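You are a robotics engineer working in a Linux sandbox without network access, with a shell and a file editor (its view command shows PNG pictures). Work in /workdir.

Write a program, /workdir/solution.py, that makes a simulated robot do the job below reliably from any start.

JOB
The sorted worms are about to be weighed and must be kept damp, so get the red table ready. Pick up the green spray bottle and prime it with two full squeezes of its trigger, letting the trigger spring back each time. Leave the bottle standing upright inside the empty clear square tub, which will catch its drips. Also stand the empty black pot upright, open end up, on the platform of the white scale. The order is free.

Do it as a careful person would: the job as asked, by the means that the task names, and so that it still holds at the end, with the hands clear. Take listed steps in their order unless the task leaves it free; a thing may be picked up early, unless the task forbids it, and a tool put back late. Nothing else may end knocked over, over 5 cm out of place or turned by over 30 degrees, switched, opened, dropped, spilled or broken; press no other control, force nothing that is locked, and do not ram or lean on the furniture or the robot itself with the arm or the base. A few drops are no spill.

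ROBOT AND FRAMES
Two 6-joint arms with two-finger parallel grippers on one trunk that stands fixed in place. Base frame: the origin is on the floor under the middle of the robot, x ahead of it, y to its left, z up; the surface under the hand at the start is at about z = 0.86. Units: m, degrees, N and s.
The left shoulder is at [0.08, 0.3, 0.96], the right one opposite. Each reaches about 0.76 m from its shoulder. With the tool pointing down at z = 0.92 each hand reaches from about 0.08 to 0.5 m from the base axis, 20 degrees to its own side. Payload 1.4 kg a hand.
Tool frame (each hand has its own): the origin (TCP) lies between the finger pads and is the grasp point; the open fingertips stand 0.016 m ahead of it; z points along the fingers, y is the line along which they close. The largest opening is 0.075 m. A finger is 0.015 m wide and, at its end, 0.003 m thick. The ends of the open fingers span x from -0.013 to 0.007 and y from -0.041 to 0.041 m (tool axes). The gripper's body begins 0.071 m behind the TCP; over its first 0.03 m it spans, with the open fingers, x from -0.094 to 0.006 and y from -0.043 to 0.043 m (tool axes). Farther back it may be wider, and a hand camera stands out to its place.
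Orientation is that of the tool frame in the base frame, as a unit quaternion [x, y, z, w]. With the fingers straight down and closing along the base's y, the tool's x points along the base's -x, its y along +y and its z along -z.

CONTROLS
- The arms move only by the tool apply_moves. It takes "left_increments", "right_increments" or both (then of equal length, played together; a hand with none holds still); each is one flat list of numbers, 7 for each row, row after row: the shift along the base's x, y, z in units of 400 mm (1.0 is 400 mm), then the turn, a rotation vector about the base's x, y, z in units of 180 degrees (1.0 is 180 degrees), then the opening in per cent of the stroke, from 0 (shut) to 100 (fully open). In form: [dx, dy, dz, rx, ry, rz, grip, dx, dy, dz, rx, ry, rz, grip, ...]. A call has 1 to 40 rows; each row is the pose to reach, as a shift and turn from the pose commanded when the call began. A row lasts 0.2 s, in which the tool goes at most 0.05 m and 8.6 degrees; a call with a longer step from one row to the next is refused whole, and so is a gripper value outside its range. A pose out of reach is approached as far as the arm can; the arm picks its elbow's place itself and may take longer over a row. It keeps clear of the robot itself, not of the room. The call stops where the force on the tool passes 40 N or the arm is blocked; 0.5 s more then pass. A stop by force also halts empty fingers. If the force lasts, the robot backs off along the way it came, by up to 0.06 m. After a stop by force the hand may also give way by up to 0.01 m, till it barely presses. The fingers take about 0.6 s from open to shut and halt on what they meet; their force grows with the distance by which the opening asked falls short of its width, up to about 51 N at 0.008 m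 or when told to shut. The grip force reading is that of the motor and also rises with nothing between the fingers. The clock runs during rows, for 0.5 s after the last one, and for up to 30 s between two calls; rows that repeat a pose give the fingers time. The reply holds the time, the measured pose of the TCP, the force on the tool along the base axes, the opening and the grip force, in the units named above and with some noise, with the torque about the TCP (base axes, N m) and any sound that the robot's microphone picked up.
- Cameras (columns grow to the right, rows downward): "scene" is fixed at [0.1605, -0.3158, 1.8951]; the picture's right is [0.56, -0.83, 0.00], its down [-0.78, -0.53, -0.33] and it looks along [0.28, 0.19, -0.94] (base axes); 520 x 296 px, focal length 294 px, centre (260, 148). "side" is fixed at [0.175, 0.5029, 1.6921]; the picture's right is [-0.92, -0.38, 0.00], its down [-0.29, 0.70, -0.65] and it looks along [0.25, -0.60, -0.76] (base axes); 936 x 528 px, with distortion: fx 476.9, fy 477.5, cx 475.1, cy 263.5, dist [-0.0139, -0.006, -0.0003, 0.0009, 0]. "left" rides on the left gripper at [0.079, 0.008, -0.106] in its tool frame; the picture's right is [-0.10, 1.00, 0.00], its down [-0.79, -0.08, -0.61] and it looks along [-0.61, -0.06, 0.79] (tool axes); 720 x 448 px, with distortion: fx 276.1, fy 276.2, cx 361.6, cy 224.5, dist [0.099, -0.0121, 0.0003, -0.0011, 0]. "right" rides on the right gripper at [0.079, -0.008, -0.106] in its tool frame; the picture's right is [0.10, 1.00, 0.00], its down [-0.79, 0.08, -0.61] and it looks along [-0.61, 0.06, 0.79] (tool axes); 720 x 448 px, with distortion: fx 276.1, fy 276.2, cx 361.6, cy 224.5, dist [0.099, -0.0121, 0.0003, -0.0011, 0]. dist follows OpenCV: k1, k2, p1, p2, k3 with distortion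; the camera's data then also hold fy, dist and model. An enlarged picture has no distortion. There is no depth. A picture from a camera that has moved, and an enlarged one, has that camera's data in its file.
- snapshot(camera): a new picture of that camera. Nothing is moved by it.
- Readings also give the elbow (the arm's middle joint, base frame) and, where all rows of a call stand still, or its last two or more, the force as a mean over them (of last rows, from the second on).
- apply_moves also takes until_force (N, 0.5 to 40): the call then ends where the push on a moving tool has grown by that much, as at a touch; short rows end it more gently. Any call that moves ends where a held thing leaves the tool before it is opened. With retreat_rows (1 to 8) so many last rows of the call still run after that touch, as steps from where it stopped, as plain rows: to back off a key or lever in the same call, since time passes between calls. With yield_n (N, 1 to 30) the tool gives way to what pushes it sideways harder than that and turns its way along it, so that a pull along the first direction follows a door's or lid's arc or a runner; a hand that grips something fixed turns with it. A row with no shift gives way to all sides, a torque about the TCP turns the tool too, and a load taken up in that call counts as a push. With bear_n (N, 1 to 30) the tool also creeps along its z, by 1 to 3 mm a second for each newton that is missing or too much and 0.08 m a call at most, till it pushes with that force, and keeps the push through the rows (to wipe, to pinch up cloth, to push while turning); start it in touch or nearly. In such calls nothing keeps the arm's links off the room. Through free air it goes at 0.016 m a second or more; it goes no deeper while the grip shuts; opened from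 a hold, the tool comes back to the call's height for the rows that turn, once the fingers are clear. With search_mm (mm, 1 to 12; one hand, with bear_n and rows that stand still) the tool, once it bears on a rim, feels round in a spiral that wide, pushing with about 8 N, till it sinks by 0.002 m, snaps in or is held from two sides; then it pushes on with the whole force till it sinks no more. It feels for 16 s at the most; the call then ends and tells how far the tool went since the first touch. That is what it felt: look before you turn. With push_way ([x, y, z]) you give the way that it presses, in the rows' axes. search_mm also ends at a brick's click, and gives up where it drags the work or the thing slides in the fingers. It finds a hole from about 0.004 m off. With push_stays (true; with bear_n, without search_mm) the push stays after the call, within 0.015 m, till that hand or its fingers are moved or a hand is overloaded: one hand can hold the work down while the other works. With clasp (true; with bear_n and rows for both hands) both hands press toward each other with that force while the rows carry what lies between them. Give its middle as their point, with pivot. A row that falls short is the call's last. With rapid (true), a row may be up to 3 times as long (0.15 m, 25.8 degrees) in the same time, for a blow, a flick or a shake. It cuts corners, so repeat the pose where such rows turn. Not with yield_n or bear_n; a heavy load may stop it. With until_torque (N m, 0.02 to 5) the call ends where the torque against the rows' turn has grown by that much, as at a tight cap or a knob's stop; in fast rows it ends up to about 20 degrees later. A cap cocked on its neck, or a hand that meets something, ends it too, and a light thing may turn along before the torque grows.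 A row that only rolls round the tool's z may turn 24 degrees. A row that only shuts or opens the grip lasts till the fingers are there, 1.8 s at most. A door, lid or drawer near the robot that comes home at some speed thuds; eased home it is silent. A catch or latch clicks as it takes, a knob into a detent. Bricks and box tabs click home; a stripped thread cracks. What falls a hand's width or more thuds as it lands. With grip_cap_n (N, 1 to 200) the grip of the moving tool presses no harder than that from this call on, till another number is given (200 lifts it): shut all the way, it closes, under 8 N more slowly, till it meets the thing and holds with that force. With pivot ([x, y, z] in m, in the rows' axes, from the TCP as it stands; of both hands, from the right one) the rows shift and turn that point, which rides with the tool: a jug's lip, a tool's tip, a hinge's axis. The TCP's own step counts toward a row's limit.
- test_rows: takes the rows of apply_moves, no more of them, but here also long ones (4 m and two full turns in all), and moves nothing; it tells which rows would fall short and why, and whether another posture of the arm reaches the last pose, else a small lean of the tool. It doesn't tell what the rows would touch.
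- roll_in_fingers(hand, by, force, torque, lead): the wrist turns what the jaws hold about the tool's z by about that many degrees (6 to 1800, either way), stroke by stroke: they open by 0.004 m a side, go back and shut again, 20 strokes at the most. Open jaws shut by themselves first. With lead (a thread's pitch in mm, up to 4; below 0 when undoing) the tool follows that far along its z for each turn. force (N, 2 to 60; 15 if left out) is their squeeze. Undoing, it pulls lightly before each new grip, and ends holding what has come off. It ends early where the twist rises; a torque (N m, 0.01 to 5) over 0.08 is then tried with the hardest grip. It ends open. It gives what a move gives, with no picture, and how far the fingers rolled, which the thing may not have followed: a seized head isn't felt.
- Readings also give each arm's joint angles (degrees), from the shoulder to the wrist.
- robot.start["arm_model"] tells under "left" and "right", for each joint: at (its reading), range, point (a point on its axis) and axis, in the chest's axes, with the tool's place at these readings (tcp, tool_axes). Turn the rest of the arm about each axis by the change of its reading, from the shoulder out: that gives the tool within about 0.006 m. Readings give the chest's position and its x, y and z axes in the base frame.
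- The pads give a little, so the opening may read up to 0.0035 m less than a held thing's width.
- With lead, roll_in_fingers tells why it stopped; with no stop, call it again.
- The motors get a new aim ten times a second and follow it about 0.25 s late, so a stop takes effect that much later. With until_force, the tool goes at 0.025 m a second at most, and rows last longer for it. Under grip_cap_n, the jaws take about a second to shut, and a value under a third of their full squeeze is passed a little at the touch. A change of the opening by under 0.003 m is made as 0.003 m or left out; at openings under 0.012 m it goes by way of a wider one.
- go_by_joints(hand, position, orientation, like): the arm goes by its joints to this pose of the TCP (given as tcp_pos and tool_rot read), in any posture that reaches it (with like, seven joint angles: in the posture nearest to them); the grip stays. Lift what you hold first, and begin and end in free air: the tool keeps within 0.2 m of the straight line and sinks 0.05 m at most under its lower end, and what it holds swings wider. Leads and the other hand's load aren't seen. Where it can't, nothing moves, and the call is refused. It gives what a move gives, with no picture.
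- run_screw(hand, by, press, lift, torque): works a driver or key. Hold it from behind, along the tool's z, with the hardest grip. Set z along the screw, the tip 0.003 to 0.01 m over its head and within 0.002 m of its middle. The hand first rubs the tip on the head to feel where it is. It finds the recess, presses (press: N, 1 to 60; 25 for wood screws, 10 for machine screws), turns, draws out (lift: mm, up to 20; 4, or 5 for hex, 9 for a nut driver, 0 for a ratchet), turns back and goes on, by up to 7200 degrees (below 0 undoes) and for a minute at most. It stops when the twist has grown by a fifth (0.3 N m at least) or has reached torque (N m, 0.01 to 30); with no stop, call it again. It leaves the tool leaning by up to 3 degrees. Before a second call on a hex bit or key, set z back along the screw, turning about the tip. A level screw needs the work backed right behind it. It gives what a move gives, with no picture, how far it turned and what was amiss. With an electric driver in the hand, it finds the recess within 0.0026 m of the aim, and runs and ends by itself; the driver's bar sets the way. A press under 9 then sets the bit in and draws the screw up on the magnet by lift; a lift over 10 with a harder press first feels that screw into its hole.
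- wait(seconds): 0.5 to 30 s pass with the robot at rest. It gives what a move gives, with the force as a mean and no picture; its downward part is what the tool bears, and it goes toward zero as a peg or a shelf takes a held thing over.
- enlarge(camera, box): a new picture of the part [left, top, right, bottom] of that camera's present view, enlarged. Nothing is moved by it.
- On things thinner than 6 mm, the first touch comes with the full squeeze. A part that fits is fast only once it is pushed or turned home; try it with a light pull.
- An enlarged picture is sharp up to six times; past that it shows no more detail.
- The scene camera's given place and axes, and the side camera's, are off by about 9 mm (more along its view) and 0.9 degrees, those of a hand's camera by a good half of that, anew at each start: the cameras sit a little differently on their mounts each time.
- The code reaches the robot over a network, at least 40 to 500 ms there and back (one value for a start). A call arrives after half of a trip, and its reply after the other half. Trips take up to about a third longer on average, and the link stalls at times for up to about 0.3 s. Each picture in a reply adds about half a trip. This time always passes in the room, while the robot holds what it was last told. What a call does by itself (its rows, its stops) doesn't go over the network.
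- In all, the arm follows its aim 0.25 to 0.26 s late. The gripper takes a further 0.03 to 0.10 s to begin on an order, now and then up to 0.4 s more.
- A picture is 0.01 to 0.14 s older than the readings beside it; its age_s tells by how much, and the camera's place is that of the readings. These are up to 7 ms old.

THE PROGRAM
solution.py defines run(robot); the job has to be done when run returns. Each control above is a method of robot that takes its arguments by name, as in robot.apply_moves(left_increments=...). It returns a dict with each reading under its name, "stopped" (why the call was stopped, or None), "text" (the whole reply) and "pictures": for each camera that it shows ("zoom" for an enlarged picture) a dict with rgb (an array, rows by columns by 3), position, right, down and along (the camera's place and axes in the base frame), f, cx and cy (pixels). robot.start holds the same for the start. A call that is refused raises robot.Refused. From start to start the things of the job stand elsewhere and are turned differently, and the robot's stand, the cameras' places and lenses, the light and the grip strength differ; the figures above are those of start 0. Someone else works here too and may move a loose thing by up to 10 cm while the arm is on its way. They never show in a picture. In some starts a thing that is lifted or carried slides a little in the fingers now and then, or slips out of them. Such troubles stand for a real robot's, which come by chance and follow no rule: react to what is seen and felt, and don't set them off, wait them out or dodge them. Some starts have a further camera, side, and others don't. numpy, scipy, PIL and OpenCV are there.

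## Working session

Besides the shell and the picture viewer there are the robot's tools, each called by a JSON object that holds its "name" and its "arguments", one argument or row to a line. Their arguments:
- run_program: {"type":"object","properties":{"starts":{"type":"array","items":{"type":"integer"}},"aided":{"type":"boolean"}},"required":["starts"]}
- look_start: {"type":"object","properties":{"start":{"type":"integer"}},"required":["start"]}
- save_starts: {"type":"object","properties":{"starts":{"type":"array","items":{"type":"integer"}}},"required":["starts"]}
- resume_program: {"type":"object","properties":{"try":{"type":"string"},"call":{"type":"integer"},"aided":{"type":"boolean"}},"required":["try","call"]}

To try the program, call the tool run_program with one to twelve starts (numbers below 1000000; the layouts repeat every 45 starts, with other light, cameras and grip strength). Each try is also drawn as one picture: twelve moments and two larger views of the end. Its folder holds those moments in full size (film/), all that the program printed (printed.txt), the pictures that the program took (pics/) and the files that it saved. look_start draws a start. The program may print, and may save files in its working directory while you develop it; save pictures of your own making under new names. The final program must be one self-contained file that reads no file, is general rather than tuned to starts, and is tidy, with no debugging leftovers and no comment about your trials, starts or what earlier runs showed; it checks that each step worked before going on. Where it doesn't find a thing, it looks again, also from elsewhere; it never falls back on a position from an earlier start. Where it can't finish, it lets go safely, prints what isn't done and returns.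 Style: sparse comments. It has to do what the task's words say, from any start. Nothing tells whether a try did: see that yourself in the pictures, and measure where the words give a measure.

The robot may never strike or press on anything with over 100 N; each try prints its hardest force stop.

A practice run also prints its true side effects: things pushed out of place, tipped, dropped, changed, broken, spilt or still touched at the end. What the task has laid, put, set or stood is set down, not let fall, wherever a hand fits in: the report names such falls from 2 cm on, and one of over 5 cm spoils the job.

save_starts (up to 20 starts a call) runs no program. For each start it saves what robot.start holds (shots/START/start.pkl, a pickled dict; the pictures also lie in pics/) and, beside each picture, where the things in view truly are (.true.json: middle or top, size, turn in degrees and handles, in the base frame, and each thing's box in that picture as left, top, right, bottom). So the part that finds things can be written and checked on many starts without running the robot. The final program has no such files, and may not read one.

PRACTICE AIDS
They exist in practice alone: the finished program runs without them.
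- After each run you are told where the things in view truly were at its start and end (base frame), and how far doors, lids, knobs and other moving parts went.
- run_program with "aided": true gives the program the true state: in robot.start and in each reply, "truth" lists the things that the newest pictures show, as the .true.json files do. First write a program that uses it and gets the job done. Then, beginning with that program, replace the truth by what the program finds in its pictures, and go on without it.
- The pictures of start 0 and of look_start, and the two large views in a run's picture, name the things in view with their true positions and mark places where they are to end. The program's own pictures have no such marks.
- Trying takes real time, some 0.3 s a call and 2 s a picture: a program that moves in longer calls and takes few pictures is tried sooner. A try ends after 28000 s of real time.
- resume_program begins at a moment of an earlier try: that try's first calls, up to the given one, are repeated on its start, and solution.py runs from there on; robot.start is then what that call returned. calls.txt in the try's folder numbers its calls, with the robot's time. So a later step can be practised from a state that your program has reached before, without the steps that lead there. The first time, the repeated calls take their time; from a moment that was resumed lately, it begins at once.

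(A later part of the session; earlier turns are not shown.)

View /workdir/runs/047_start141/film.png

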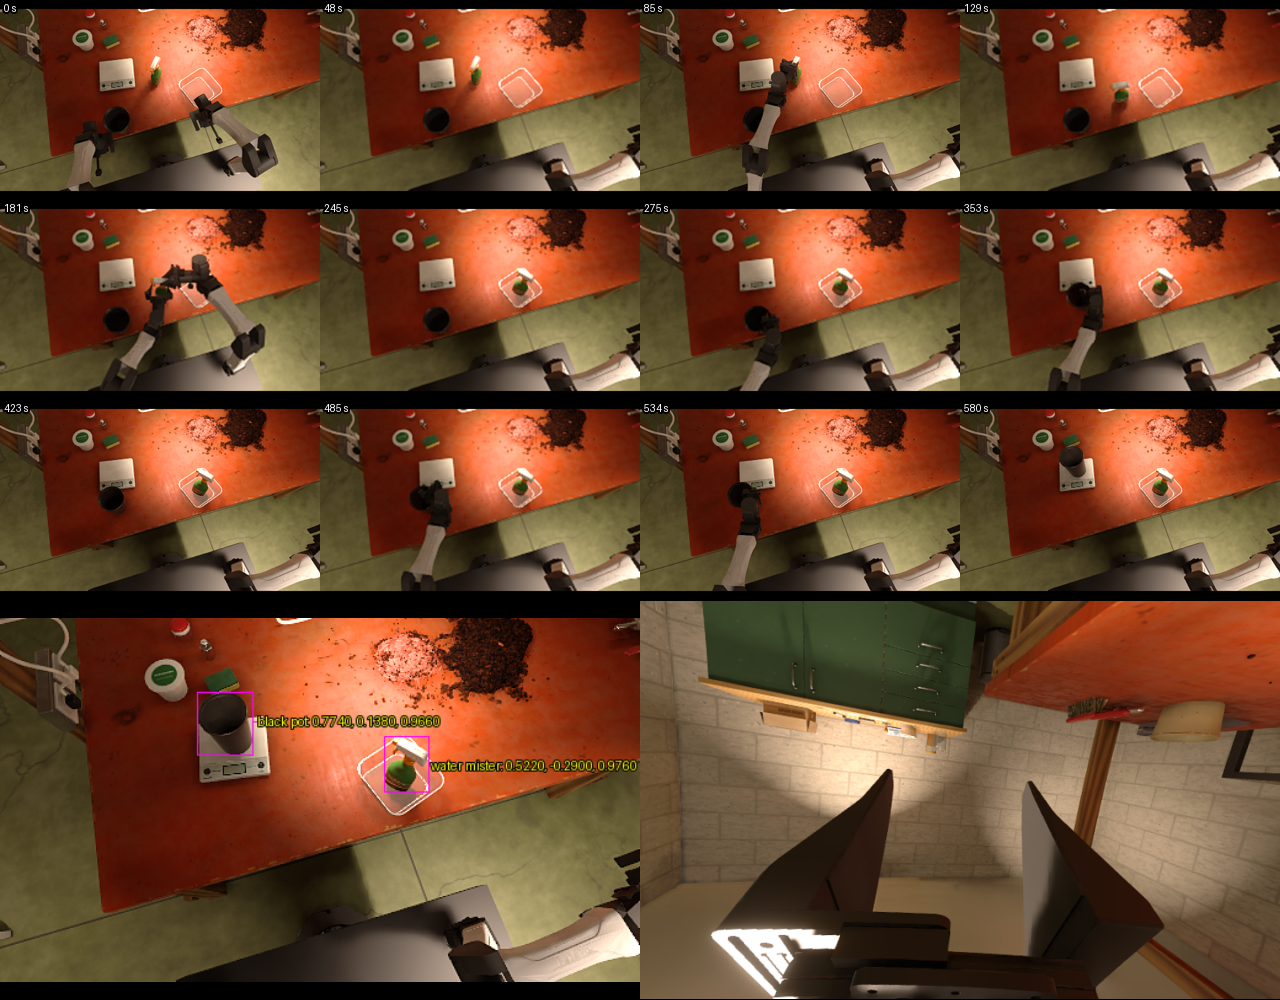

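```bash
cd /workdir && ls && cp -r src src_047 && wc -l src/*.py && cat src/d_arm.py
```

```text
b1.py
build.py
c1.py
c2.py
data.py
dev.py
e1.py
e2.py
e3.py
e35.py
e36.py
e37.py
e38.py
e4.py
f1.py
f2.py
f3.py
final_037.py
final_042.py
g1.py
g2.py
g3.py
h1.py
h2.py
h3.py
j1.py
k1.py
kin.py
l.sh
m.py
mont.py
mot.py
mp.py
mv.py
p0.txt
p1.py
p1.txt
p2.py
p3.py
p4.py
par.sh
peek.py
pics
pt1.py
pt2.py
pv.py
q1.py
r1.py
r2.py
runs
shots
solution.py
src
src_025
src_029
src_031
src_032
src_033
src_034
src_035
src_037
src_040
src_041
st.sh
start0
sub.py
summ.py
t.py
t0.py
t1.py
t2.py
util.py
v1.py
view
x1.py
x_blind.py
x_noside.py
x_topple.py
   86 src/a_geo.py
  224 src/b_vis.py
   68 src/c_shapes.py
  371 src/d_arm.py
  206 src/e_plan.py
  127 src/f_eyes.py
  403 src/g_job.py
   50 src/z_debug.py
 1535 total

# ---------------------------------------------------------------- the arms

class Setback(Exception):
    """A step did not work out and has to be planned anew."""


# Spheres (x, y, z, radius) in the tool frame: wrist motor, camera and its rod, rail, open fingers.
HAND_BALLS = np.array(
    [[-0.044, 0, -0.125, 0.04], [0.079, 0, -0.115, 0.022], [0.04, 0, -0.115, 0.012], [0.01, 0, -0.115, 0.012]]
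    + [[x, y, -0.083, 0.03] for x in (-0.018, -0.07) for y in (-0.035, 0.035)]
    + [[x, side * 0.037, z, r] for side in (-1, 1)
       for x, z, r in ((-0.003, 0.005, 0.012), (-0.012, -0.018, 0.021), (-0.022, -0.045, 0.03))])
NO_BALLS = np.zeros((0, 4))
STROKE = 0.075
GIVE = np.degrees(1 / np.array([80, 80, 10]))  # degrees per N m of shoulder, elbow and wrist


def placed(T, balls):
    return np.column_stack([apply(T, balls[:, :3]), balls[:, 3]])


def clearance(balls, blocks):
    """The least gap between spheres and upright blocks (pose, half x, half y, rounding, height)."""
    gaps = [1.0]
    for T, half_x, half_y, rounding, height in blocks:
        local = apply(inv(T), balls[:, :3])
        flat = norm(np.maximum(np.abs(local[:, :2]) - [half_x, half_y], 0), axis=1) - rounding
        above = local[:, 2] - height
        outside = np.hypot(np.maximum(flat, 0), np.maximum(above, 0)) + np.minimum(np.maximum(flat, above), 0)
        gaps.append((outside - balls[:, 3]).min(initial=1.0))
    return min(gaps)


def spacing(a, b):
    return (norm(a[:, None, :3] - b[:, :3], axis=2) - a[:, None, 3] - b[:, 3]).min(initial=1.0)


def heading_of(T):
    return bearing(T[:, 2] + T[:, 0] * T[2, 2])


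class Arm:
    """One arm: its kinematics, its moves and its camera."""

    def __init__(self, robot, hand):
        self.robot, self.hand, self.side = robot, hand, 1 if hand == 'left' else -1
        start = robot.start
        model, chest = start['arm_model'][hand], frame(start['chest position'], np.array(start['chest axes']).T)
        points, tcp, axes = apply(chest, model['point']), apply(chest, model['tcp']), np.array(model['tool_axes'])
        wrist = points[6] + axes[2] * ((points[5] - points[6]) @ axes[2])
        upper, fore = points[3] - points[1], points[4] - points[3]
        self.base = np.r_[points[0, :2], points[1, 2]]
        self.shoulder = norm(points[1, :2] - points[0, :2])
        self.links = np.array([norm(upper), norm(fore), norm(wrist - points[4])])
        self.tool = axes @ (tcp - wrist)
        bend = np.degrees(np.arccos(upper @ fore / norm(upper) / norm(fore))) - model['at'][3]
        spans = np.array(model['range'])
        self.limits = np.array([[-140, 140], spans[1], [0, spans[3, 1] + bend], spans[4] - bend, spans[5] - 90, spans[6]])
        self.read(start)
        self.aim = self.goal = self.pose
        self.grip, self.trim, self.misses, self.calibrated = 100, np.zeros(6), [], False
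        self.partner = self.at_work = None
        self.unload()
        picture = start['pictures'][hand]
        self.mount, self.mount_error = inv(self.pose) @ camera_pose(picture), np.eye(4)
        self.field = 0.85 * np.array([picture['cx'], picture['cy']]) / picture['f']
        self.home = self.stance(80, 0.18, 30)

    def read(self, reply):
        self.pose = frame(reply[self.hand + '_tcp_pos'], Rotation.from_quat(reply[self.hand + '_tool_rot']).as_matrix())
        self.opening, self.angles = reply[self.hand + '_opening'], list(reply[self.hand + '_joint angles'])

    def joints(self, T):
        """The joint angles for a pose, and the room left to the nearest limit (degrees, or mm of reach)."""
        upper, fore, last = self.links
        wrist = apply(T, -self.tool) - self.base
        swing = bearing(wrist)
        along = spin('z', -swing) @ T[:3, 2]
        yaw, lean = np.arcsin(np.clip(along[1], -1, 1)), np.arctan2(along[0], along[2])
        lean += 2 * np.pi * (lean < -1)
        out, up = norm(wrist[:2]) - self.shoulder - last * np.sin(lean), wrist[2] - last * np.cos(lean)
        stretch = np.hypot(out, up)
        elbow = np.arccos(np.clip((stretch ** 2 - upper ** 2 - fore ** 2) / (2 * upper * fore), -1, 1))
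        lift = np.arctan2(out, up) - np.arctan2(fore * np.sin(elbow), upper + fore * np.cos(elbow))
        q = np.r_[swing, np.degrees([lift, elbow, lean - lift - elbow, yaw]), 0]
        q[5] = bearing((spin('z', swing) @ spin('y', np.degrees(lean)) @ spin('x', -q[4])).T @ T[:3, 0])
        room = np.minimum(q - self.limits[:, 0], self.limits[:, 1] - q)
        room[2] = min((upper + fore - stretch) * 1000, self.limits[2, 1] - q[2])
        return q, room.min()

    def skeleton(self, q):
        """Shoulder, elbow and the two wrist joints."""
        leans = np.radians(np.cumsum(q[1:4]))
        steps = np.column_stack([np.sin(leans), np.zeros(3), np.cos(leans)]) * self.links[:, None]
        return np.cumsum(np.vstack([[self.shoulder, 0, 0], steps]), axis=0) @ spin('z', q[0]).T + self.base

    def room(self, *poses):
        return min(self.joints(T)[1] for T in poses)

    def within_reach(self, T):
        """The nearest pose that the joints allow."""
        q, room = self.joints(T)
        if room >= 1.5:
            return T
        if q[2] < 15:
            inward = (self.base - self.skeleton(q)[2]) * [1, 1, 0.3]
            for _ in range(150):
                T = shifted(T, 0.001 * inward / norm(inward))
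                q = self.joints(T)[0]
                if q[2] > 9:
                    break
        return self.tool_at(q)

    def tool_at(self, q):
        q = np.clip(q, self.limits[:, 0] + 1.5, self.limits[:, 1] - 1.5)
        R = spin('z', q[0]) @ spin('y', q[1:4].sum()) @ spin('x', -q[4]) @ spin('z', q[5])
        return frame(self.skeleton(q)[3] + R @ self.tool, R)

    def sag(self, T):
        """The degrees by which shoulder, elbow and wrist give for each newton of load."""
        q = self.joints(T)[0]
        return GIVE * ((T[:3, 3] - self.skeleton(q)[:3]) @ spin('z', q[0])[:, 0])

    def braced(self, T, weight):
        """The aim from which the soft joints sag to a pose under a weight."""
        T = self.within_reach(T)
        return self.tool_at(self.joints(T)[0] - np.r_[0, weight * self.sag(T), 0, 0])

    def burden(self, T, weight):
        """The cost of resting at a pose with a weight; an arm whose wrist sags too far counts as blocked."""
        sag = weight * self.sag(T)[2]
        return np.inf if sag > 7 else ramp(sag, 5.5, 7) ** 2

    def stance(self, swing, height, pitch):
        return frame(self.base + spin('z', swing * self.side) @ [0.32, 0, height], pointing(swing * self.side, pitch))

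    def balls(self, T):
        q = self.joints(T)[0]
        bones = self.skeleton(q)
        links = [bones[i] + (bones[i + 1] - bones[i]) * t
                 for i, shares in enumerate(((0.2, 0.45, 0.7), (0, 0.25, 0.5, 0.75), (0, 1))) for t in shares]
        motor = bones[3] + 0.06 * spin('z', q[0]) @ spin('y', q[1:4].sum() - 90) @ UP
        return np.vstack([np.column_stack([links + [motor], np.full(10, 0.045)]), placed(T, HAND_BALLS)])

    def gap(self, T, blocks, others=NO_BALLS, table=TABLE):
        """The least gap from the arm to the blocks, the table, the lamps overhead and other spheres."""
        balls = self.balls(T)
        overhead = np.hypot(np.maximum(0.55 - balls[:, 0], 0), np.maximum(1.385 - balls[:, 2], 0)) - balls[:, 3]
        return min((balls[:, 2] - balls[:, 3]).min() - table, overhead.min(), clearance(balls, blocks), spacing(balls, others))

    def sees(self, T, points):
        """The share of the points that the hand's camera has in view."""
        local = apply(inv(T @ self.mount), points)
        return (np.abs(local[:, :2]) < self.field * local[:, 2:]).all(1).mean()

    def play(self, poses, step=0.012, weight=None):
        """Eases through poses by about step a row; another weight is taken up or handed over on the first leg."""
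        marks = [self.goal] + poses
        weights = [self.weight] + [self.weight if weight is None else weight] * len(poses)
        changes = [offset(A, B) for A, B in zip(marks, marks[1:])]
        lengths = np.cumsum([0] + [max(norm(change[:3]), 0.28 * norm(change[3:]), 1.5 * step * abs(gain)) + 1e-6
                                   for change, gain in zip(changes, np.diff(weights))])
        count = min(int(lengths[-1] / step) + 1, 36 if len(self.load) else 120)
        speeds = np.convolve(np.ones(count), np.ones(min(count + 1, 5 if len(self.load) else 3)))
        rows = [self.aim]
        for length in np.cumsum(speeds) / speeds.sum() * lengths[-1]:
            at = np.interp(length, lengths, range(len(marks)))
            i = min(int(at), len(changes) - 1)
            T = moved(moved(marks[i], changes[i] * (at - i)), self.trim)
            start, end = rows[-1], self.braced(T, np.interp(length, lengths, weights))
            change = offset(start, end)
            bend = 0 if len(self.load) else abs(self.joints(end)[0] - self.joints(start)[0])[:4].max()
            parts = int(max(norm(change[:3]) / 0.045, np.degrees(norm(change[3:])) / 8, bend / (250 * step))) + 1
            rows += [moved(start, change * (k + 1) / parts) for k in range(parts)]
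        self.goal, self.weight = poses[-1], weights[-1]
        for i in range(1, len(rows), 40):
            self.send(rows[i:i + 40])

    def send(self, rows):
        numbers = [[*(offset(self.aim, T) / np.repeat([0.4, np.pi], 3)), self.grip] for T in rows]
        try:
            reply = self.robot.apply_moves(**{self.hand + '_increments': np.ravel(numbers).tolist()})
        except self.robot.Refused as refusal:
            self.regain()
            raise Setback(f'a move was refused: {refusal}') from None
        self.read(reply)
        LOG(self, rows, reply)
        self.aim = rows[-1]
        if reply['stopped']:
            if 'left the tool' in reply['stopped']:
                self.unload()
            self.regain()
            raise Setback(reply['stopped'])
        if not len(self.load) and norm(offset(self.aim, self.pose)[:3]) > 0.05:
            self.regain()
            raise Setback(f'the {self.hand} arm did not follow')
        return reply

    @contextmanager
    def attempt(self, T):
        """Notes a grasp pose as a miss if the work on it fails, so that another is preferred next time."""
        try:
            yield
        except Setback:
            self.misses.append(T)
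            raise

    def unload(self):
        self.load, self.weight = NO_BALLS, 0.0

    def regain(self):
        """A stop leaves the robot's aims for both arms unknown, so they are set anew."""
        self.goal, self.trim, self.aim = self.pose, np.zeros(6), self.braced(self.pose, self.weight)
        self.partner.resume()
        self.resume()

    def resume(self):
        elbow_up = np.add(self.angles, [0, 0, 0, 30, 0, 0, 0]).tolist()
        with suppress(self.robot.Refused):
            self.read(self.robot.go_by_joints(hand=self.hand, position=self.aim[:3, 3].tolist(), like=elbow_up,
                                              orientation=Rotation.from_matrix(self.aim[:3, :3]).as_quat().tolist()))
            DBG('resume', self.hand, offset(self.aim, self.pose)[:3] * 1000)

        self.grip = 100 * opening / STROKE
        return self.send([self.aim] * 3)

    def settle(self, T, within=0.002):
        """Goes straight to a pose and trims the aim until the readings agree with it; gives the distance left."""
        goal = self.within_reach(T)
        self.play([goal])
        for _ in range(8):
            error = offset(self.pose, goal)
            trim = self.trim + error * np.repeat([0.9, 0.6], 3)
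            if norm(error[:3]) < within and np.degrees(norm(error[3:])) < 1.5 or norm(trim[:3]) > 0.035:
                break
            self.trim = trim
            self.play([goal])
        return norm(offset(self.pose, T)[:3])

    def arc(self, A, B):
        """Poses from A to B that swing about the arm's base and turn about the vertical."""
        ends = []
        for T in (A, B):
            v = T[:3, 3] - self.base
            ends.append(np.array([norm(v[:2]), bearing(v), v[2], bearing(v) + wrap(heading_of(T) - bearing(v))]))
        rest = spin('z', -ends[0][3]) @ A[:3, :3]
        change = to_rotvec(spin('z', -ends[1][3]) @ B[:3, :3] @ rest.T)
        dr, db, dz, dh = ends[1] - ends[0]
        length = norm([dr, np.radians(db) * max(ends[0][0], ends[1][0]), dz])
        count = int(max(length, 0.28 * np.hypot(np.radians(dh), norm(change))) / 0.025) + 1
        poses = []
        for t in np.arange(1, count + 1) / count:
            radius, swing, height, heading = ends[0] + (ends[1] - ends[0]) * t
            spot = self.base + spin('z', swing) @ [radius, 0, height]
            poses.append(frame(spot, spin('z', heading) @ from_rotvec(change * t) @ rest))
        return poses

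    def sweep(self, A, B):
        """Poses from A to B between which the joints turn evenly."""
        ends = [self.joints(self.within_reach(T))[0] for T in (A, B)]
        count = int(norm((ends[1] - ends[0]) / [2.5, 2.5, 3.5, 5, 6, 6])) + 1
        return [self.tool_at(q) for q in np.linspace(*ends, count + 1)[1:]]

    def raised(self, T, z, inward):
        """The pose lifted to a height and drawn in toward the base, as far as it takes to reach it."""
        out = (T[:3, 3] - self.base) * [1, 1, 0]
        for pull in np.arange(inward, norm(out) - 0.24, 0.02).tolist() + [norm(out) - 0.3]:
            via = shifted(T, max(z - T[2, 3], 0) * UP - pull * out / norm(out))
            if self.room(via) > 3:
                return via
        return shifted(T, max(z - T[2, 3], 0) * UP)

    def waypoints(self, start, goal, loaded, level):
        """The straight way to a pose, then ways round the side (with a load) and over the top."""
        yield [start, goal]
        if loaded:
            straight = self.arc(start, goal)
            across = np.cross(UP, goal[:3, 3] - start[:3, 3] + 1e-6)
            for by, share in itertools.product((0.03, -0.03, 0.06, -0.06, 0.1, -0.1), (0.25, 0.5, 0.75)):
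                yield [start, shifted(straight[int(share * len(straight))], by * across / norm(across)), goal]
            for rise, share, inward in itertools.product(() if level else (0, 0.03, 0.06, 0.1), (0, 0.3, 0.6), (0, 0.04)):
                foot, z = straight[int(share * len(straight))] if share else start, max(start[2, 3], goal[2, 3]) + rise
                foot = shifted(foot, (start[2, 3] - foot[2, 3]) * UP)
                yield [start, foot, self.raised(foot, z, inward), self.raised(goal, z, 0), goal]
        for z, inward in itertools.product(() if level else (1.06, 1.12, 1.17, 1.22, 1.26), (0, 0.1)):
            yield [start, self.raised(start, z, inward), self.raised(goal, z, inward), goal]

    def route(self, start, goal, blocks, load=NO_BALLS, others=NO_BALLS, level=False):
        """The clearest way between two poses that keeps a load low, or None."""
        def gap(T):
            return min(self.gap(T, blocks, others, 0 if level else TABLE), clearance(placed(T, load), blocks))

        best, ends, slope = (np.inf, None), (gap(start) - 0.004, gap(goal) - 0.004), 0.004 if level else 0.002
        legs = [self.arc] if len(load) else [self.arc, self.sweep]
        for marks, leg in itertools.product(self.waypoints(start, goal, len(load), level), legs):
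            wanted = [T for A, B in zip(marks, marks[1:]) for T in leg(A, B)]
            path = [self.within_reach(T) for T in wanted]
            if level and any(norm(offset(A, B)) > 0.03 for A, B in zip(wanted, path)):
                continue
            gaps, q = np.array([gap(T) for T in path]), np.array([self.joints(T)[0] for T in [start] + path])
            jumps, stretch = np.abs(np.diff(q, axis=0)).max(), np.maximum(min(q[0, 2], q[-1, 2], 20) - q[:, 2], 0).sum()
            tight = (np.maximum((0.035 if len(load) else 0.05) - gaps, 0) ** 2).sum() + 1e-3 * max(jumps - 15, 0)
            tight += 0 if len(load) else 2e-5 * stretch
            cost = tight + 2e-5 * len(path) + (len(load) > 0) * 1.5e-3 * sum(max(T[2, 3] - start[2, 3], 0) for T in path)
            steps = np.arange(len(path))
            needed = np.minimum(ends[0] + slope * steps, ends[1] + slope * steps[::-1]).clip(None, 4 * slope)
            if (gaps > needed).all() and cost < best[0]:
                best = cost, path
                if tight == 0 and (level or not len(load)):
                    break
        return best[1]

    def travel(self, goal, blocks, others=NO_BALLS, weight=None, level=False):
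        """Goes to a pose by a clear way, first taking up a weight if one is given."""
        start = self.goal if level or weight in (None, self.weight) else shifted(self.goal, 0.012 * UP)
        path = self.route(start, goal, blocks, self.load, others, level)
        if path is None:
            raise Setback(f'the {self.hand} arm has no clear way')
        self.trim = np.zeros(6)
        self.play([start] + path + [goal], 0.014 if level else 0.02 if len(self.load) else 0.035, weight)

    def rise(self, blocks):
        """Lifts the hand from among the things along the clearest way."""
        def way(drift):
            marks = [self.goal]
            for z in np.arange(self.goal[2, 3] + 0.03, 1.13, 0.03):
                spot = self.goal[:3, 3] + drift * min(z - self.goal[2, 3], 0.1) + (z - self.goal[2, 3]) * UP
                across = np.cross(UP, spot - self.base)
                leaning = (frame(spot, from_rotvec(-lean * across / norm(across)) @ self.goal[:3, :3])
                           for lean in np.arange(0, 1.4, 0.05))
                marks.append(next((T for T in leaning if self.room(T) > 3), marks[-1]))
            return marks[1:] or marks

        drifts = [np.zeros(3)] + [slope * spin('z', a)[:, 0] for slope in (0.2, 0.45) for a in range(0, 360, 45)]
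        path = min(map(way, drifts), key=lambda poses: sum(max(0.04 - self.gap(T, blocks), 0) ** 2 for T in poses))
        self.play(path, 0.025)

    def lower(self, T):
        """Brings the load down from just above a pose until its support has taken the weight."""
        self.play([T], 0.005)
        self.play([shifted(T, -0.006 * UP)], 0.005, 0.0)
        for _ in range(6):
            DBG('lower', (self.goal[2, 3] - T[2, 3]) * 1000, offset(T, self.pose)[:3] * 1000, np.degrees(offset(T, self.pose)[3:]))
            if self.pose[2, 3] - self.goal[2, 3] > 0.014:
                break
            self.play([shifted(self.goal, -0.008 * UP)], 0.005)
        self.play([self.pose])

    def look(self):
        reply = self.robot.snapshot(camera=self.hand)
        LOG(self, None, reply)
        picture = reply['pictures'][self.hand]
        self.pose = camera_pose(picture) @ inv(self.mount)
        view = View(picture, camera_pose(picture) @ self.mount_error)
        view.maps[WHITE][:] = 0.7  # against the room's walls, white tells nothing
        return view

    def calibrate(self):
        """Finds from the outline of its open fingers how the camera really sits."""
        views = [View(self.robot.start['pictures'][self.hand]), self.look()]
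        for view in views:
            view.pose = np.eye(4)
        outline = [np.array(line) * [1, self.side, 1] / 1000 for line in FINGER_OUTLINE]
        fingers = Shape(lines=[(apply(inv(self.mount), line), ANY) for line in outline])
        starts = [frame(shift) for shift in grid(0.007, 0.007, (-0.012, 0, 0.012))]
        T, match = best_fit(fingers, views, starts, (0.004, 0.004, 0.008, 0.4, 0.4, 0.4), 0.006, np.eye(4))
        DBG('calibrate', self.hand, match, T[:3, 3] * 1000)
        self.mount_error, self.calibrated = inv(T) if match > 0.4 else np.eye(4), True
```

```bash
cd /workdir && cat src/g_job.py
```

```text
# ---------------------------------------------------------------- the job

# held: the thing's true place in the tool frame; seen: the place that the hand's camera gives it; origin: where it stood.
Load = namedtuple('Load', 'arm name grasp held seen origin')


class Job:
    def __init__(self, robot):
        self.robot = robot
        self.left, self.right = self.arms = Arm(robot, 'left'), Arm(robot, 'right')
        self.left.partner, self.right.partner = self.right, self.left
        self.lookouts = [Lookout(robot, camera) for camera in ('scene', 'side') if camera in robot.start['pictures']]
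        self.where, self.sightings, self.lost, self.slipped = {}, {}, set(NAMES), set()
        self.squeezes, self.load = 0, None
        for name in NAMES:
            rough = [Sighting(*found, lookout) for lookout in self.lookouts
                     for found in lookout.candidates(name, *WORKSPACE, TABLE)[:1] if found[1] > THINGS[name].match]
            if rough:
                self.where[name] = agreed(rough)

    def observe(self, *names, anchor=None, lookouts=None):
        """Finds things anew, in agreement with an anchor thing whose place a hand knows; gives those not seen."""
        found = {name: [] for name in names}
        for lookout in lookouts or self.lookouts:
            lookout.refresh()
            if anchor:
                lookout.align(anchor, self.where[anchor])
            for name in names:
                sighting = self.seek(lookout, name)
                if sighting:
                    found[name].append(sighting)
                    lookout.last[name] = sighting
        self.sightings.update({name: found[name] for name in names if found[name]})
        self.where.update({name: agreed(sightings) for name, sightings in self.sightings.items()})
        DBG('observe', self.where, {k: len(v) for k, v in found.items()})
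        return {name for name in names if not found[name]}

    def seek(self, lookout, name):
        """A sighting of a thing; far from its last place only a clear one counts."""
        covers = self.covers(name)
        if name in self.lost:
            return lookout.find(name, covers)
        last = self.where[name]
        near = lookout.find(name, covers, last, self.level(name, last), self.load is not None)
        far = None if near else lookout.find(name, covers)
        return far if far and far.match > THINGS[name].match + 0.2 else near

    def seek_fallen_pot(self):
        """Takes the pot to lie on its side if that fits the pictures clearly better."""
        upright, near = ([], None) if 'pot' in self.lost else (self.sightings['pot'], self.where['pot'])
        found = filter(None, (lookout.find('fallen pot', (), near) for lookout in self.lookouts))
        fallen = [sighting._replace(pose=sighting.pose @ LYING) for sighting in found]
        if max(map(second, fallen), default=0) > max(map(second, upright), default=0) + 0.1:
            self.sightings['pot'], self.where['pot'] = fallen, agreed(fallen)
            self.lost.discard('pot')
        DBG('fallen', [s.match for s in fallen], [s.match for s in upright])

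    def covers(self, name):
        """What may hide a thing or be taken for it: other things, and the arm that holds one."""
        others = {'scale': ('bottle', 'pot', 'tub'), 'tub': ('bottle', 'pot')}.get(name, ())
        covers = [(apply(self.where[other], THINGS[other].shape.points), 0.008) for other in others if other not in self.lost]
        if self.load:
            arm = self.load.arm
            bones = arm.skeleton(arm.joints(arm.pose)[0])
            hand = np.vstack([bones[2:], apply(arm.pose, HAND_BALLS[:, :3])])
            covers += [(bones[:2], 0.04), (bones[1:3], 0.04), (hand, 0.025)]
        return covers

    def survey(self):
        """Finds all things; what the fixed cameras miss is sought with the hands' cameras."""
        self.lost = self.observe(*NAMES)
        if 'pot' in self.lost | self.slipped:
            self.seek_fallen_pot()
        for name, support in (('bottle', 'tub'), ('pot', 'scale')):
            if name not in self.lost and self.level(name, self.where[name]) > TABLE:
                self.lost.discard(support)
        for arm in self.arms:
            for swing in (-35, -5, 25):
                if self.lost:
                    arm.travel(arm.stance(swing, 0.17, 60), obstacles(self.where))
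                    self.lost = self.observe(*self.lost, lookouts=[Lookout(self.robot, arm.hand)])
            self.park(arm)

    def level(self, name, T):
        """The height at which a thing would stand at T."""
        if name == 'pot' and 'scale' in self.where and apart(T, self.where['scale']) < 0.1:
            return TABLE + PLATFORM[2]
        if name == 'bottle' and 'tub' in self.where and apart(T, self.where['tub']) < 0.08:
            return TABLE + TUB_FLOOR
        return TABLE

    def upright(self, name, T, pivot):
        """A standing thing's pose without the lean that a hand's camera gives it."""
        if on_side(T):
            return T
        T = about(pivot, from_rotvec(np.cross(T[:3, 2], UP))) @ T
        return standing(*T[:2, 3], bearing(T[:, 0]), self.level(name, T))

    def sight(self, arm, name, grasp, spread):
        T = track(arm.look(), name, self.where[name], spread, grasp.pose[:3, 3])
        if T is None:
            raise Setback(f'the {arm.hand} camera does not see the {name} where it was')
        self.sightings.pop(name, None)
        self.where[name] = T
        return T

    def first_look(self, arm, name, grasp):
        """Looks at a thing from a safe distance, from about where the hand will come; gives the pose seen."""
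        T, blocks = self.where[name] @ grasp.pose, obstacles(self.where)
        middle, points = self.where[name][:3, 3], apply(self.where[name], THINGS[name].shape.points)
        off, options = wrap(heading_of(T) - bearing(middle - arm.base)), []
        changes = itertools.product((0, 0.25, 0.5, 1), (-0.03, 0, 0.03, 0.06), (0, 0.04, 0.08), (0, 12, 24, 36))
        for ease, closer, higher, dip in changes:
            P = about(middle, spin('z', -ease * off)) @ stand_off(T, grasp, (grasp.far[0] - closer, grasp.far[1] + higher))
            P = P @ frame(R=spin('y', dip))
            if arm.room(P) > 4:
                tight = 5 * ramp(arm.gap(P, blocks), 0.055, 0.01) + 6 * ramp(arm.sees(P, points), 0.9, 0.1)
                options.append((ease + 15 * abs(closer) + 8 * higher + dip / 40 + tight, P))
        if not options:
            raise Setback(f'no place from which to look at the {name}')
        arm.travel(by_cost(options)[0][1], blocks)
        seen = self.sight(arm, name, grasp, FAR)
        self.where[name] = self.upright(name, seen, (seen @ grasp.pose)[:3, 3])
        self.observe(anchor=name)
        return seen

    def approach(self, arm, name, grasp, seen):
        """Brings the open hand close before a thing that its camera has seen."""
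        arm.grip = 100 * grasp.opening / STROKE
        arm.travel(stand_off(seen @ grasp.pose, grasp), obstacles(self.where))
        self.where[name] = seen
        for _ in range(3):
            near = stand_off(self.sight(arm, name, grasp, NEAR) @ grasp.pose, grasp)
            strayed = norm(offset(arm.pose, near)[:3])
            arm.settle(near, 0.003)
            if strayed < 0.02:
                break

    def close_in(self, arm, name, grasp):
        """Brings the open fingers round a thing, guided by the hand's camera."""
        arm.at_work = grasp
        for _ in range(4):
            arm.settle(self.where[name] @ grasp.pose)
            error = offset(arm.pose, self.sight(arm, name, grasp, CLOSE) @ grasp.pose)
            DBG('grasp error', error[:3] * 1000, np.degrees(error[3:]))
            if norm(error[:3]) < 0.0035:
                return
        if norm(error[:3]) > 0.007:
            raise Setback(f'the {arm.hand} hand does not get to its place on the {name}')

    def take(self, name, choose):
        """Grasps a thing in the way that choose gives as (cost, arm, grasp), asking again after a first look."""
        arm = None
        for _ in range(4):
            looker, (_, arm, grasp) = arm, choose()
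            if arm is None:
                if looker:
                    raise Setback(f'no grasp of the {name} is in reach')
                arm, grasp = nearest_grasp(self.arms, self.where[name], GRASPS[name])
            if arm is looker:
                break
            if looker:
                self.park(looker)
            with arm.attempt(self.where[name] @ grasp.pose):
                seen = self.first_look(arm, name, grasp)
        DBG('take', name, arm.hand, grasp)
        with arm.attempt(self.where[name] @ grasp.pose):
            self.approach(arm, name, grasp, seen)
            self.close_in(arm, name, grasp)
            seen = self.where[name]
            origin = self.upright(name, seen, arm.pose[:3, 3])
            self.load = Load(arm, name, grasp, inv(arm.pose) @ origin, inv(arm.pose) @ seen, origin)
            arm.set_grip(0)
            DBG('shut', arm.opening)
            self.check_load()
        arm.load = placed(self.load.held, THINGS[name].balls)

    def check_load(self):
        """Looks at what the hand holds and takes note if it has slid."""
        arm, name, grasp, held, seen, _ = self.load
        if arm.opening < grasp.width[0]:
            arm.unload()
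            raise Setback(f'the {name} is not in the hand')
        T = track(arm.look(), name, arm.pose @ seen, HELD, inv(seen)[:3, 3])
        if arm.opening > grasp.width[1] or T is None:
            raise Setback(f'the {name} is not held well')
        now = inv(arm.pose) @ T
        DBG('load', arm.opening, (inv(seen)[:3, 3] - inv(now)[:3, 3]) * 1000, np.degrees(offset(arm.pose @ seen, T)[3:]))
        self.load = self.load._replace(held=now @ inv(seen) @ held, seen=now)
        self.where[name] = arm.pose @ self.load.held

    def slide(self, T):
        """Draws the load over the table with most of its weight taken, and tells whether there was a way for that."""
        arm, name = self.load[:2]
        goal, blocks = T @ inv(self.load.held), obstacles(self.where, name)
        if not arm.route(arm.goal, goal, blocks, arm.load, level=True):
            return False
        arm.travel(goal, blocks, weight=0.65 * THINGS[name].weight, level=True)
        self.check_load()
        return True

    def carry(self, T):
        arm, name = self.load[:2]
        arm.travel(T @ inv(self.load.held), obstacles(self.where, name), weight=THINGS[name].weight)
        self.where[name] = arm.pose @ self.load.held

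    def hold_at(self, T, within):
        """Trims the load's place to a pose close by, and gives the distance left."""
        arm, name = self.load[:2]
        left = arm.settle(T @ inv(self.load.held), within)
        self.where[name] = arm.pose @ self.load.held
        return left

    def best_target(self, targets, sliding=False):
        arm, name, grasp, held = self.load[:4]
        yaw = bearing(self.where[name][:, 0])
        options = by_cost((cost + 0.003 * abs(wrap(bearing(T[:, 0]) - yaw)), T) for cost, T in targets)
        target = best_place(arm, name, grasp, held, self.where, options, sliding)[1]
        if target is None:
            arm.misses.append(arm.pose)
            raise Setback(f'no place in reach for the {name}')
        return target

    def put_on(self, support, targets, above):
        """Carries the load over the best of targets(), sees that the support is still there, and sets it down."""
        name = self.load.name
        self.observe(support, anchor=name)
        for _ in range(4):
            target = self.best_target(targets())
            self.carry(shifted(target, above * UP))
            self.check_load()
            if name == 'bottle' and any(lookout.confirms(support, self.covers(support)) for lookout in self.lookouts):
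                break
            self.observe(support, anchor=name)
            hovering, target = target, self.best_target(targets())
            if apart(hovering, target) < 0.035:
                break
        self.hold_at(shifted(target, above * UP), 0.006)
        for _ in range(3):
            self.bring_low(target)
            self.check_load()
            DBG('low', apart(self.where[name], target))
            if apart(self.where[name], target) < 0.012:
                break
        self.put_down(target)

    def bring_low(self, T):
        if self.hold_at(shifted(T, 0.02 * UP), 0.004) > 0.025:
            raise Setback(f'the {self.load.name} does not come down')

    def put_down(self, T):
        arm, name = self.load[:2]
        if self.where[name][2, 3] > T[2, 3] + 0.024:
            self.bring_low(T)
        arm.lower(T @ inv(self.load.held))
        self.where[name], self.load = T, None
        self.slipped.discard(name)
        self.withdraw(arm)

    def park(self, arm, others=NO_BALLS):
        if arm.goal is not arm.home:
            if not arm.calibrated or arm.route(arm.goal, arm.home, obstacles(self.where), others=others) is None:
                arm.rise(obstacles(self.where))
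            arm.travel(arm.home, obstacles(self.where), others)
            DBG('parked', arm.hand, offset(arm.aim, arm.pose)[:3] * 1000)
            if norm(offset(arm.aim, arm.pose)[:3]) > 0.02:
                arm.resume()
        if not arm.calibrated:
            arm.calibrate()

    def withdraw(self, arm, others=NO_BALLS):
        """Opens the hand, backs it away from its work and parks it."""
        if arm.at_work:
            grasp, arm.at_work = arm.at_work, None
            arm.set_grip(grasp.opening)
            arm.unload()
            DBG('let go', offset(arm.goal, arm.pose)[:3] * 1000)
            arm.play([stand_off(arm.goal, grasp)])
        arm.grip = 100
        self.park(arm, others)

    def free_hands(self):
        """Parks both hands; what is held is set down first, where it is or on a free spot."""
        if self.load and not len(self.load.arm.load):
            self.slipped.add(self.load.name)
            self.load = None
        holder = self.load and self.load.arm
        for arm in self.arms:
            if arm is not holder:
                self.withdraw(arm, holder.balls(holder.pose) if holder else NO_BALLS)
        if holder:
            name = self.load.name
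            T = self.where[name] = holder.pose @ self.load.held
            target = self.load.origin if on_side(T) else standing(*T[:2, 3], bearing(T[:, 0]), self.level(name, T))
            if T[2, 3] > target[2, 3] + 0.015:
                target = self.load.origin
                with suppress(Setback):
                    target = self.best_target([(cost, standing(x, y, yaw)) for cost, x, y in free_spots(self.where, name)
                                               for yaw in range(0, 360, 15)])
                self.carry(shifted(target, 0.03 * UP))
            self.put_down(target)

    def turn_bottle(self):
        """Slides and turns the bottle toward where the right hand can take its head from behind."""
        self.observe('scale', 'tub', anchor='bottle')
        target = self.best_target(turning_targets(self.right, self.where), sliding=True)
        self.load.arm.misses.append(self.load.arm.pose)  # so that a turn that gains nothing is not repeated
        if not self.slide(target):
            self.carry(shifted(target, 0.03 * UP))
            self.check_load()
        self.put_down(target)

    def prime(self):
        """Holds the bottle up with the right hand and works its trigger with the left."""
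        left, right = self.arms
        self.observe('scale', 'tub', anchor='bottle')
        _, T, pinch = priming_place(left, right, self.load.held, self.where)
        if T is None:
            raise Setback('no place where both hands reach the bottle')
        self.slide(standing(*T[:2, 3], bearing(T[:, 0])))
        self.carry(T)
        self.check_load()
        self.hold_at(T, 0.006)
        others = right.balls(right.pose)
        left.travel(stand_off(self.where['bottle'] @ pinch.pose, pinch, pinch.far), obstacles(self.where), others)
        left.settle(stand_off(self.sight(left, 'bottle', pinch, FAR) @ pinch.pose, pinch, (0.045, 0)), 0.003)
        self.sight(left, 'bottle', pinch, NEAR)
        while self.squeezes < 2:
            self.close_in(left, 'bottle', pinch)
            clicked = 'click' in left.set_grip(0)['text']
            DBG('squeezed', left.opening, clicked)
            full = clicked or pinch.width[0] < left.opening < pinch.width[1]
            self.squeezes += full
            left.set_grip(STROKE)
            if not full:
                raise Setback('the trigger did not go all the way')
        self.withdraw(left, others)
        self.check_load()

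    def bottle_grasp(self):
        """The right hand's hold for priming if that is easy, else a grasp with which to turn the bottle."""
        holds = ways_to_take([self.right], self.where, 'bottle', HOLDS)
        if holds and holds[0][0] < (2.5 if self.right.goal is self.right.home else 3.5):
            return holds[0]
        return best_transfer(self.arms, self.where, 'bottle', turning_targets(self.right, self.where), True)

    def tend_bottle(self):
        self.take('bottle', self.bottle_grasp)
        if self.load.arm is self.left or not any(self.load.grasp is hold for hold in HOLDS):
            self.turn_bottle()
            return
        if self.squeezes < 2:
            self.prime()
        self.put_on('tub', lambda: tub_targets(self.where), TUB_HEIGHT + 0.025)

    def right_pot(self):
        """Lifts the pot from its side and turns it upright in the air."""
        arm, held = self.load.arm, self.load.held
        self.carry(shifted(self.where['pot'], 0.11 * UP))
        upright = (frame(arm.goal[:3, 3], spin('z', yaw) @ held[:3, :3].T) for yaw in range(0, 360, 15))
        self.carry(max(upright, key=arm.room) @ held)

    def tend_pot(self):
        self.take('pot', lambda: best_transfer(self.arms, self.where, 'pot', platform_targets(self.where), False))
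        if on_side(self.where['pot']):
            self.right_pot()
        else:
            self.carry(shifted(self.where['pot'], 0.035 * UP))
        self.check_load()
        self.put_on('scale', lambda: platform_targets(self.where), 0.038)

    def left_to_do(self):
        """(words, action) of each step that is not done; the action is None where its things were not found."""
        bottle, pot = (not self.lost & pair for pair in ({'bottle', 'tub'}, {'pot', 'scale'}))
        in_tub = bottle and self.level('bottle', self.where['bottle']) > TABLE
        off_centre = pot and abs(apply(inv(self.where['scale']), self.where['pot'][:3, 3]) - PLATFORM)
        on_scale = pot and not on_side(self.where['pot']) and off_centre[0] < 0.052 and off_centre[1] < 0.022
        steps = [(self.squeezes >= 2, 'prime the bottle', self.tend_bottle if bottle else None),
                 (in_tub and 'bottle' not in self.slipped, 'stand the bottle in the tub', self.tend_bottle if bottle else None),
                 (on_scale and 'pot' not in self.slipped, 'stand the pot on the scale', self.tend_pot if pot else None)]
        return [(words, action) for done, words, action in steps if not done]


def run(robot):
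    job, tries = Job(robot), Counter()
    for _ in range(30):
        try:
            job.free_hands()
            job.survey()
            action = next((action for _, action in job.left_to_do() if action and tries[action] < 12), None)
            if action is None:
                break
            tries[action] += 1
            action()
        except (Setback, robot.Refused) as setback:
            print('Setback:', setback)
    with suppress(Setback):
        job.free_hands()
    if job.lost:
        print('Not found:', ', '.join(sorted(job.lost)))
    undone = [words for words, _ in job.left_to_do()]
    print('Not done: ' + ', '.join(undone) if undone else 'The job is done.')
```

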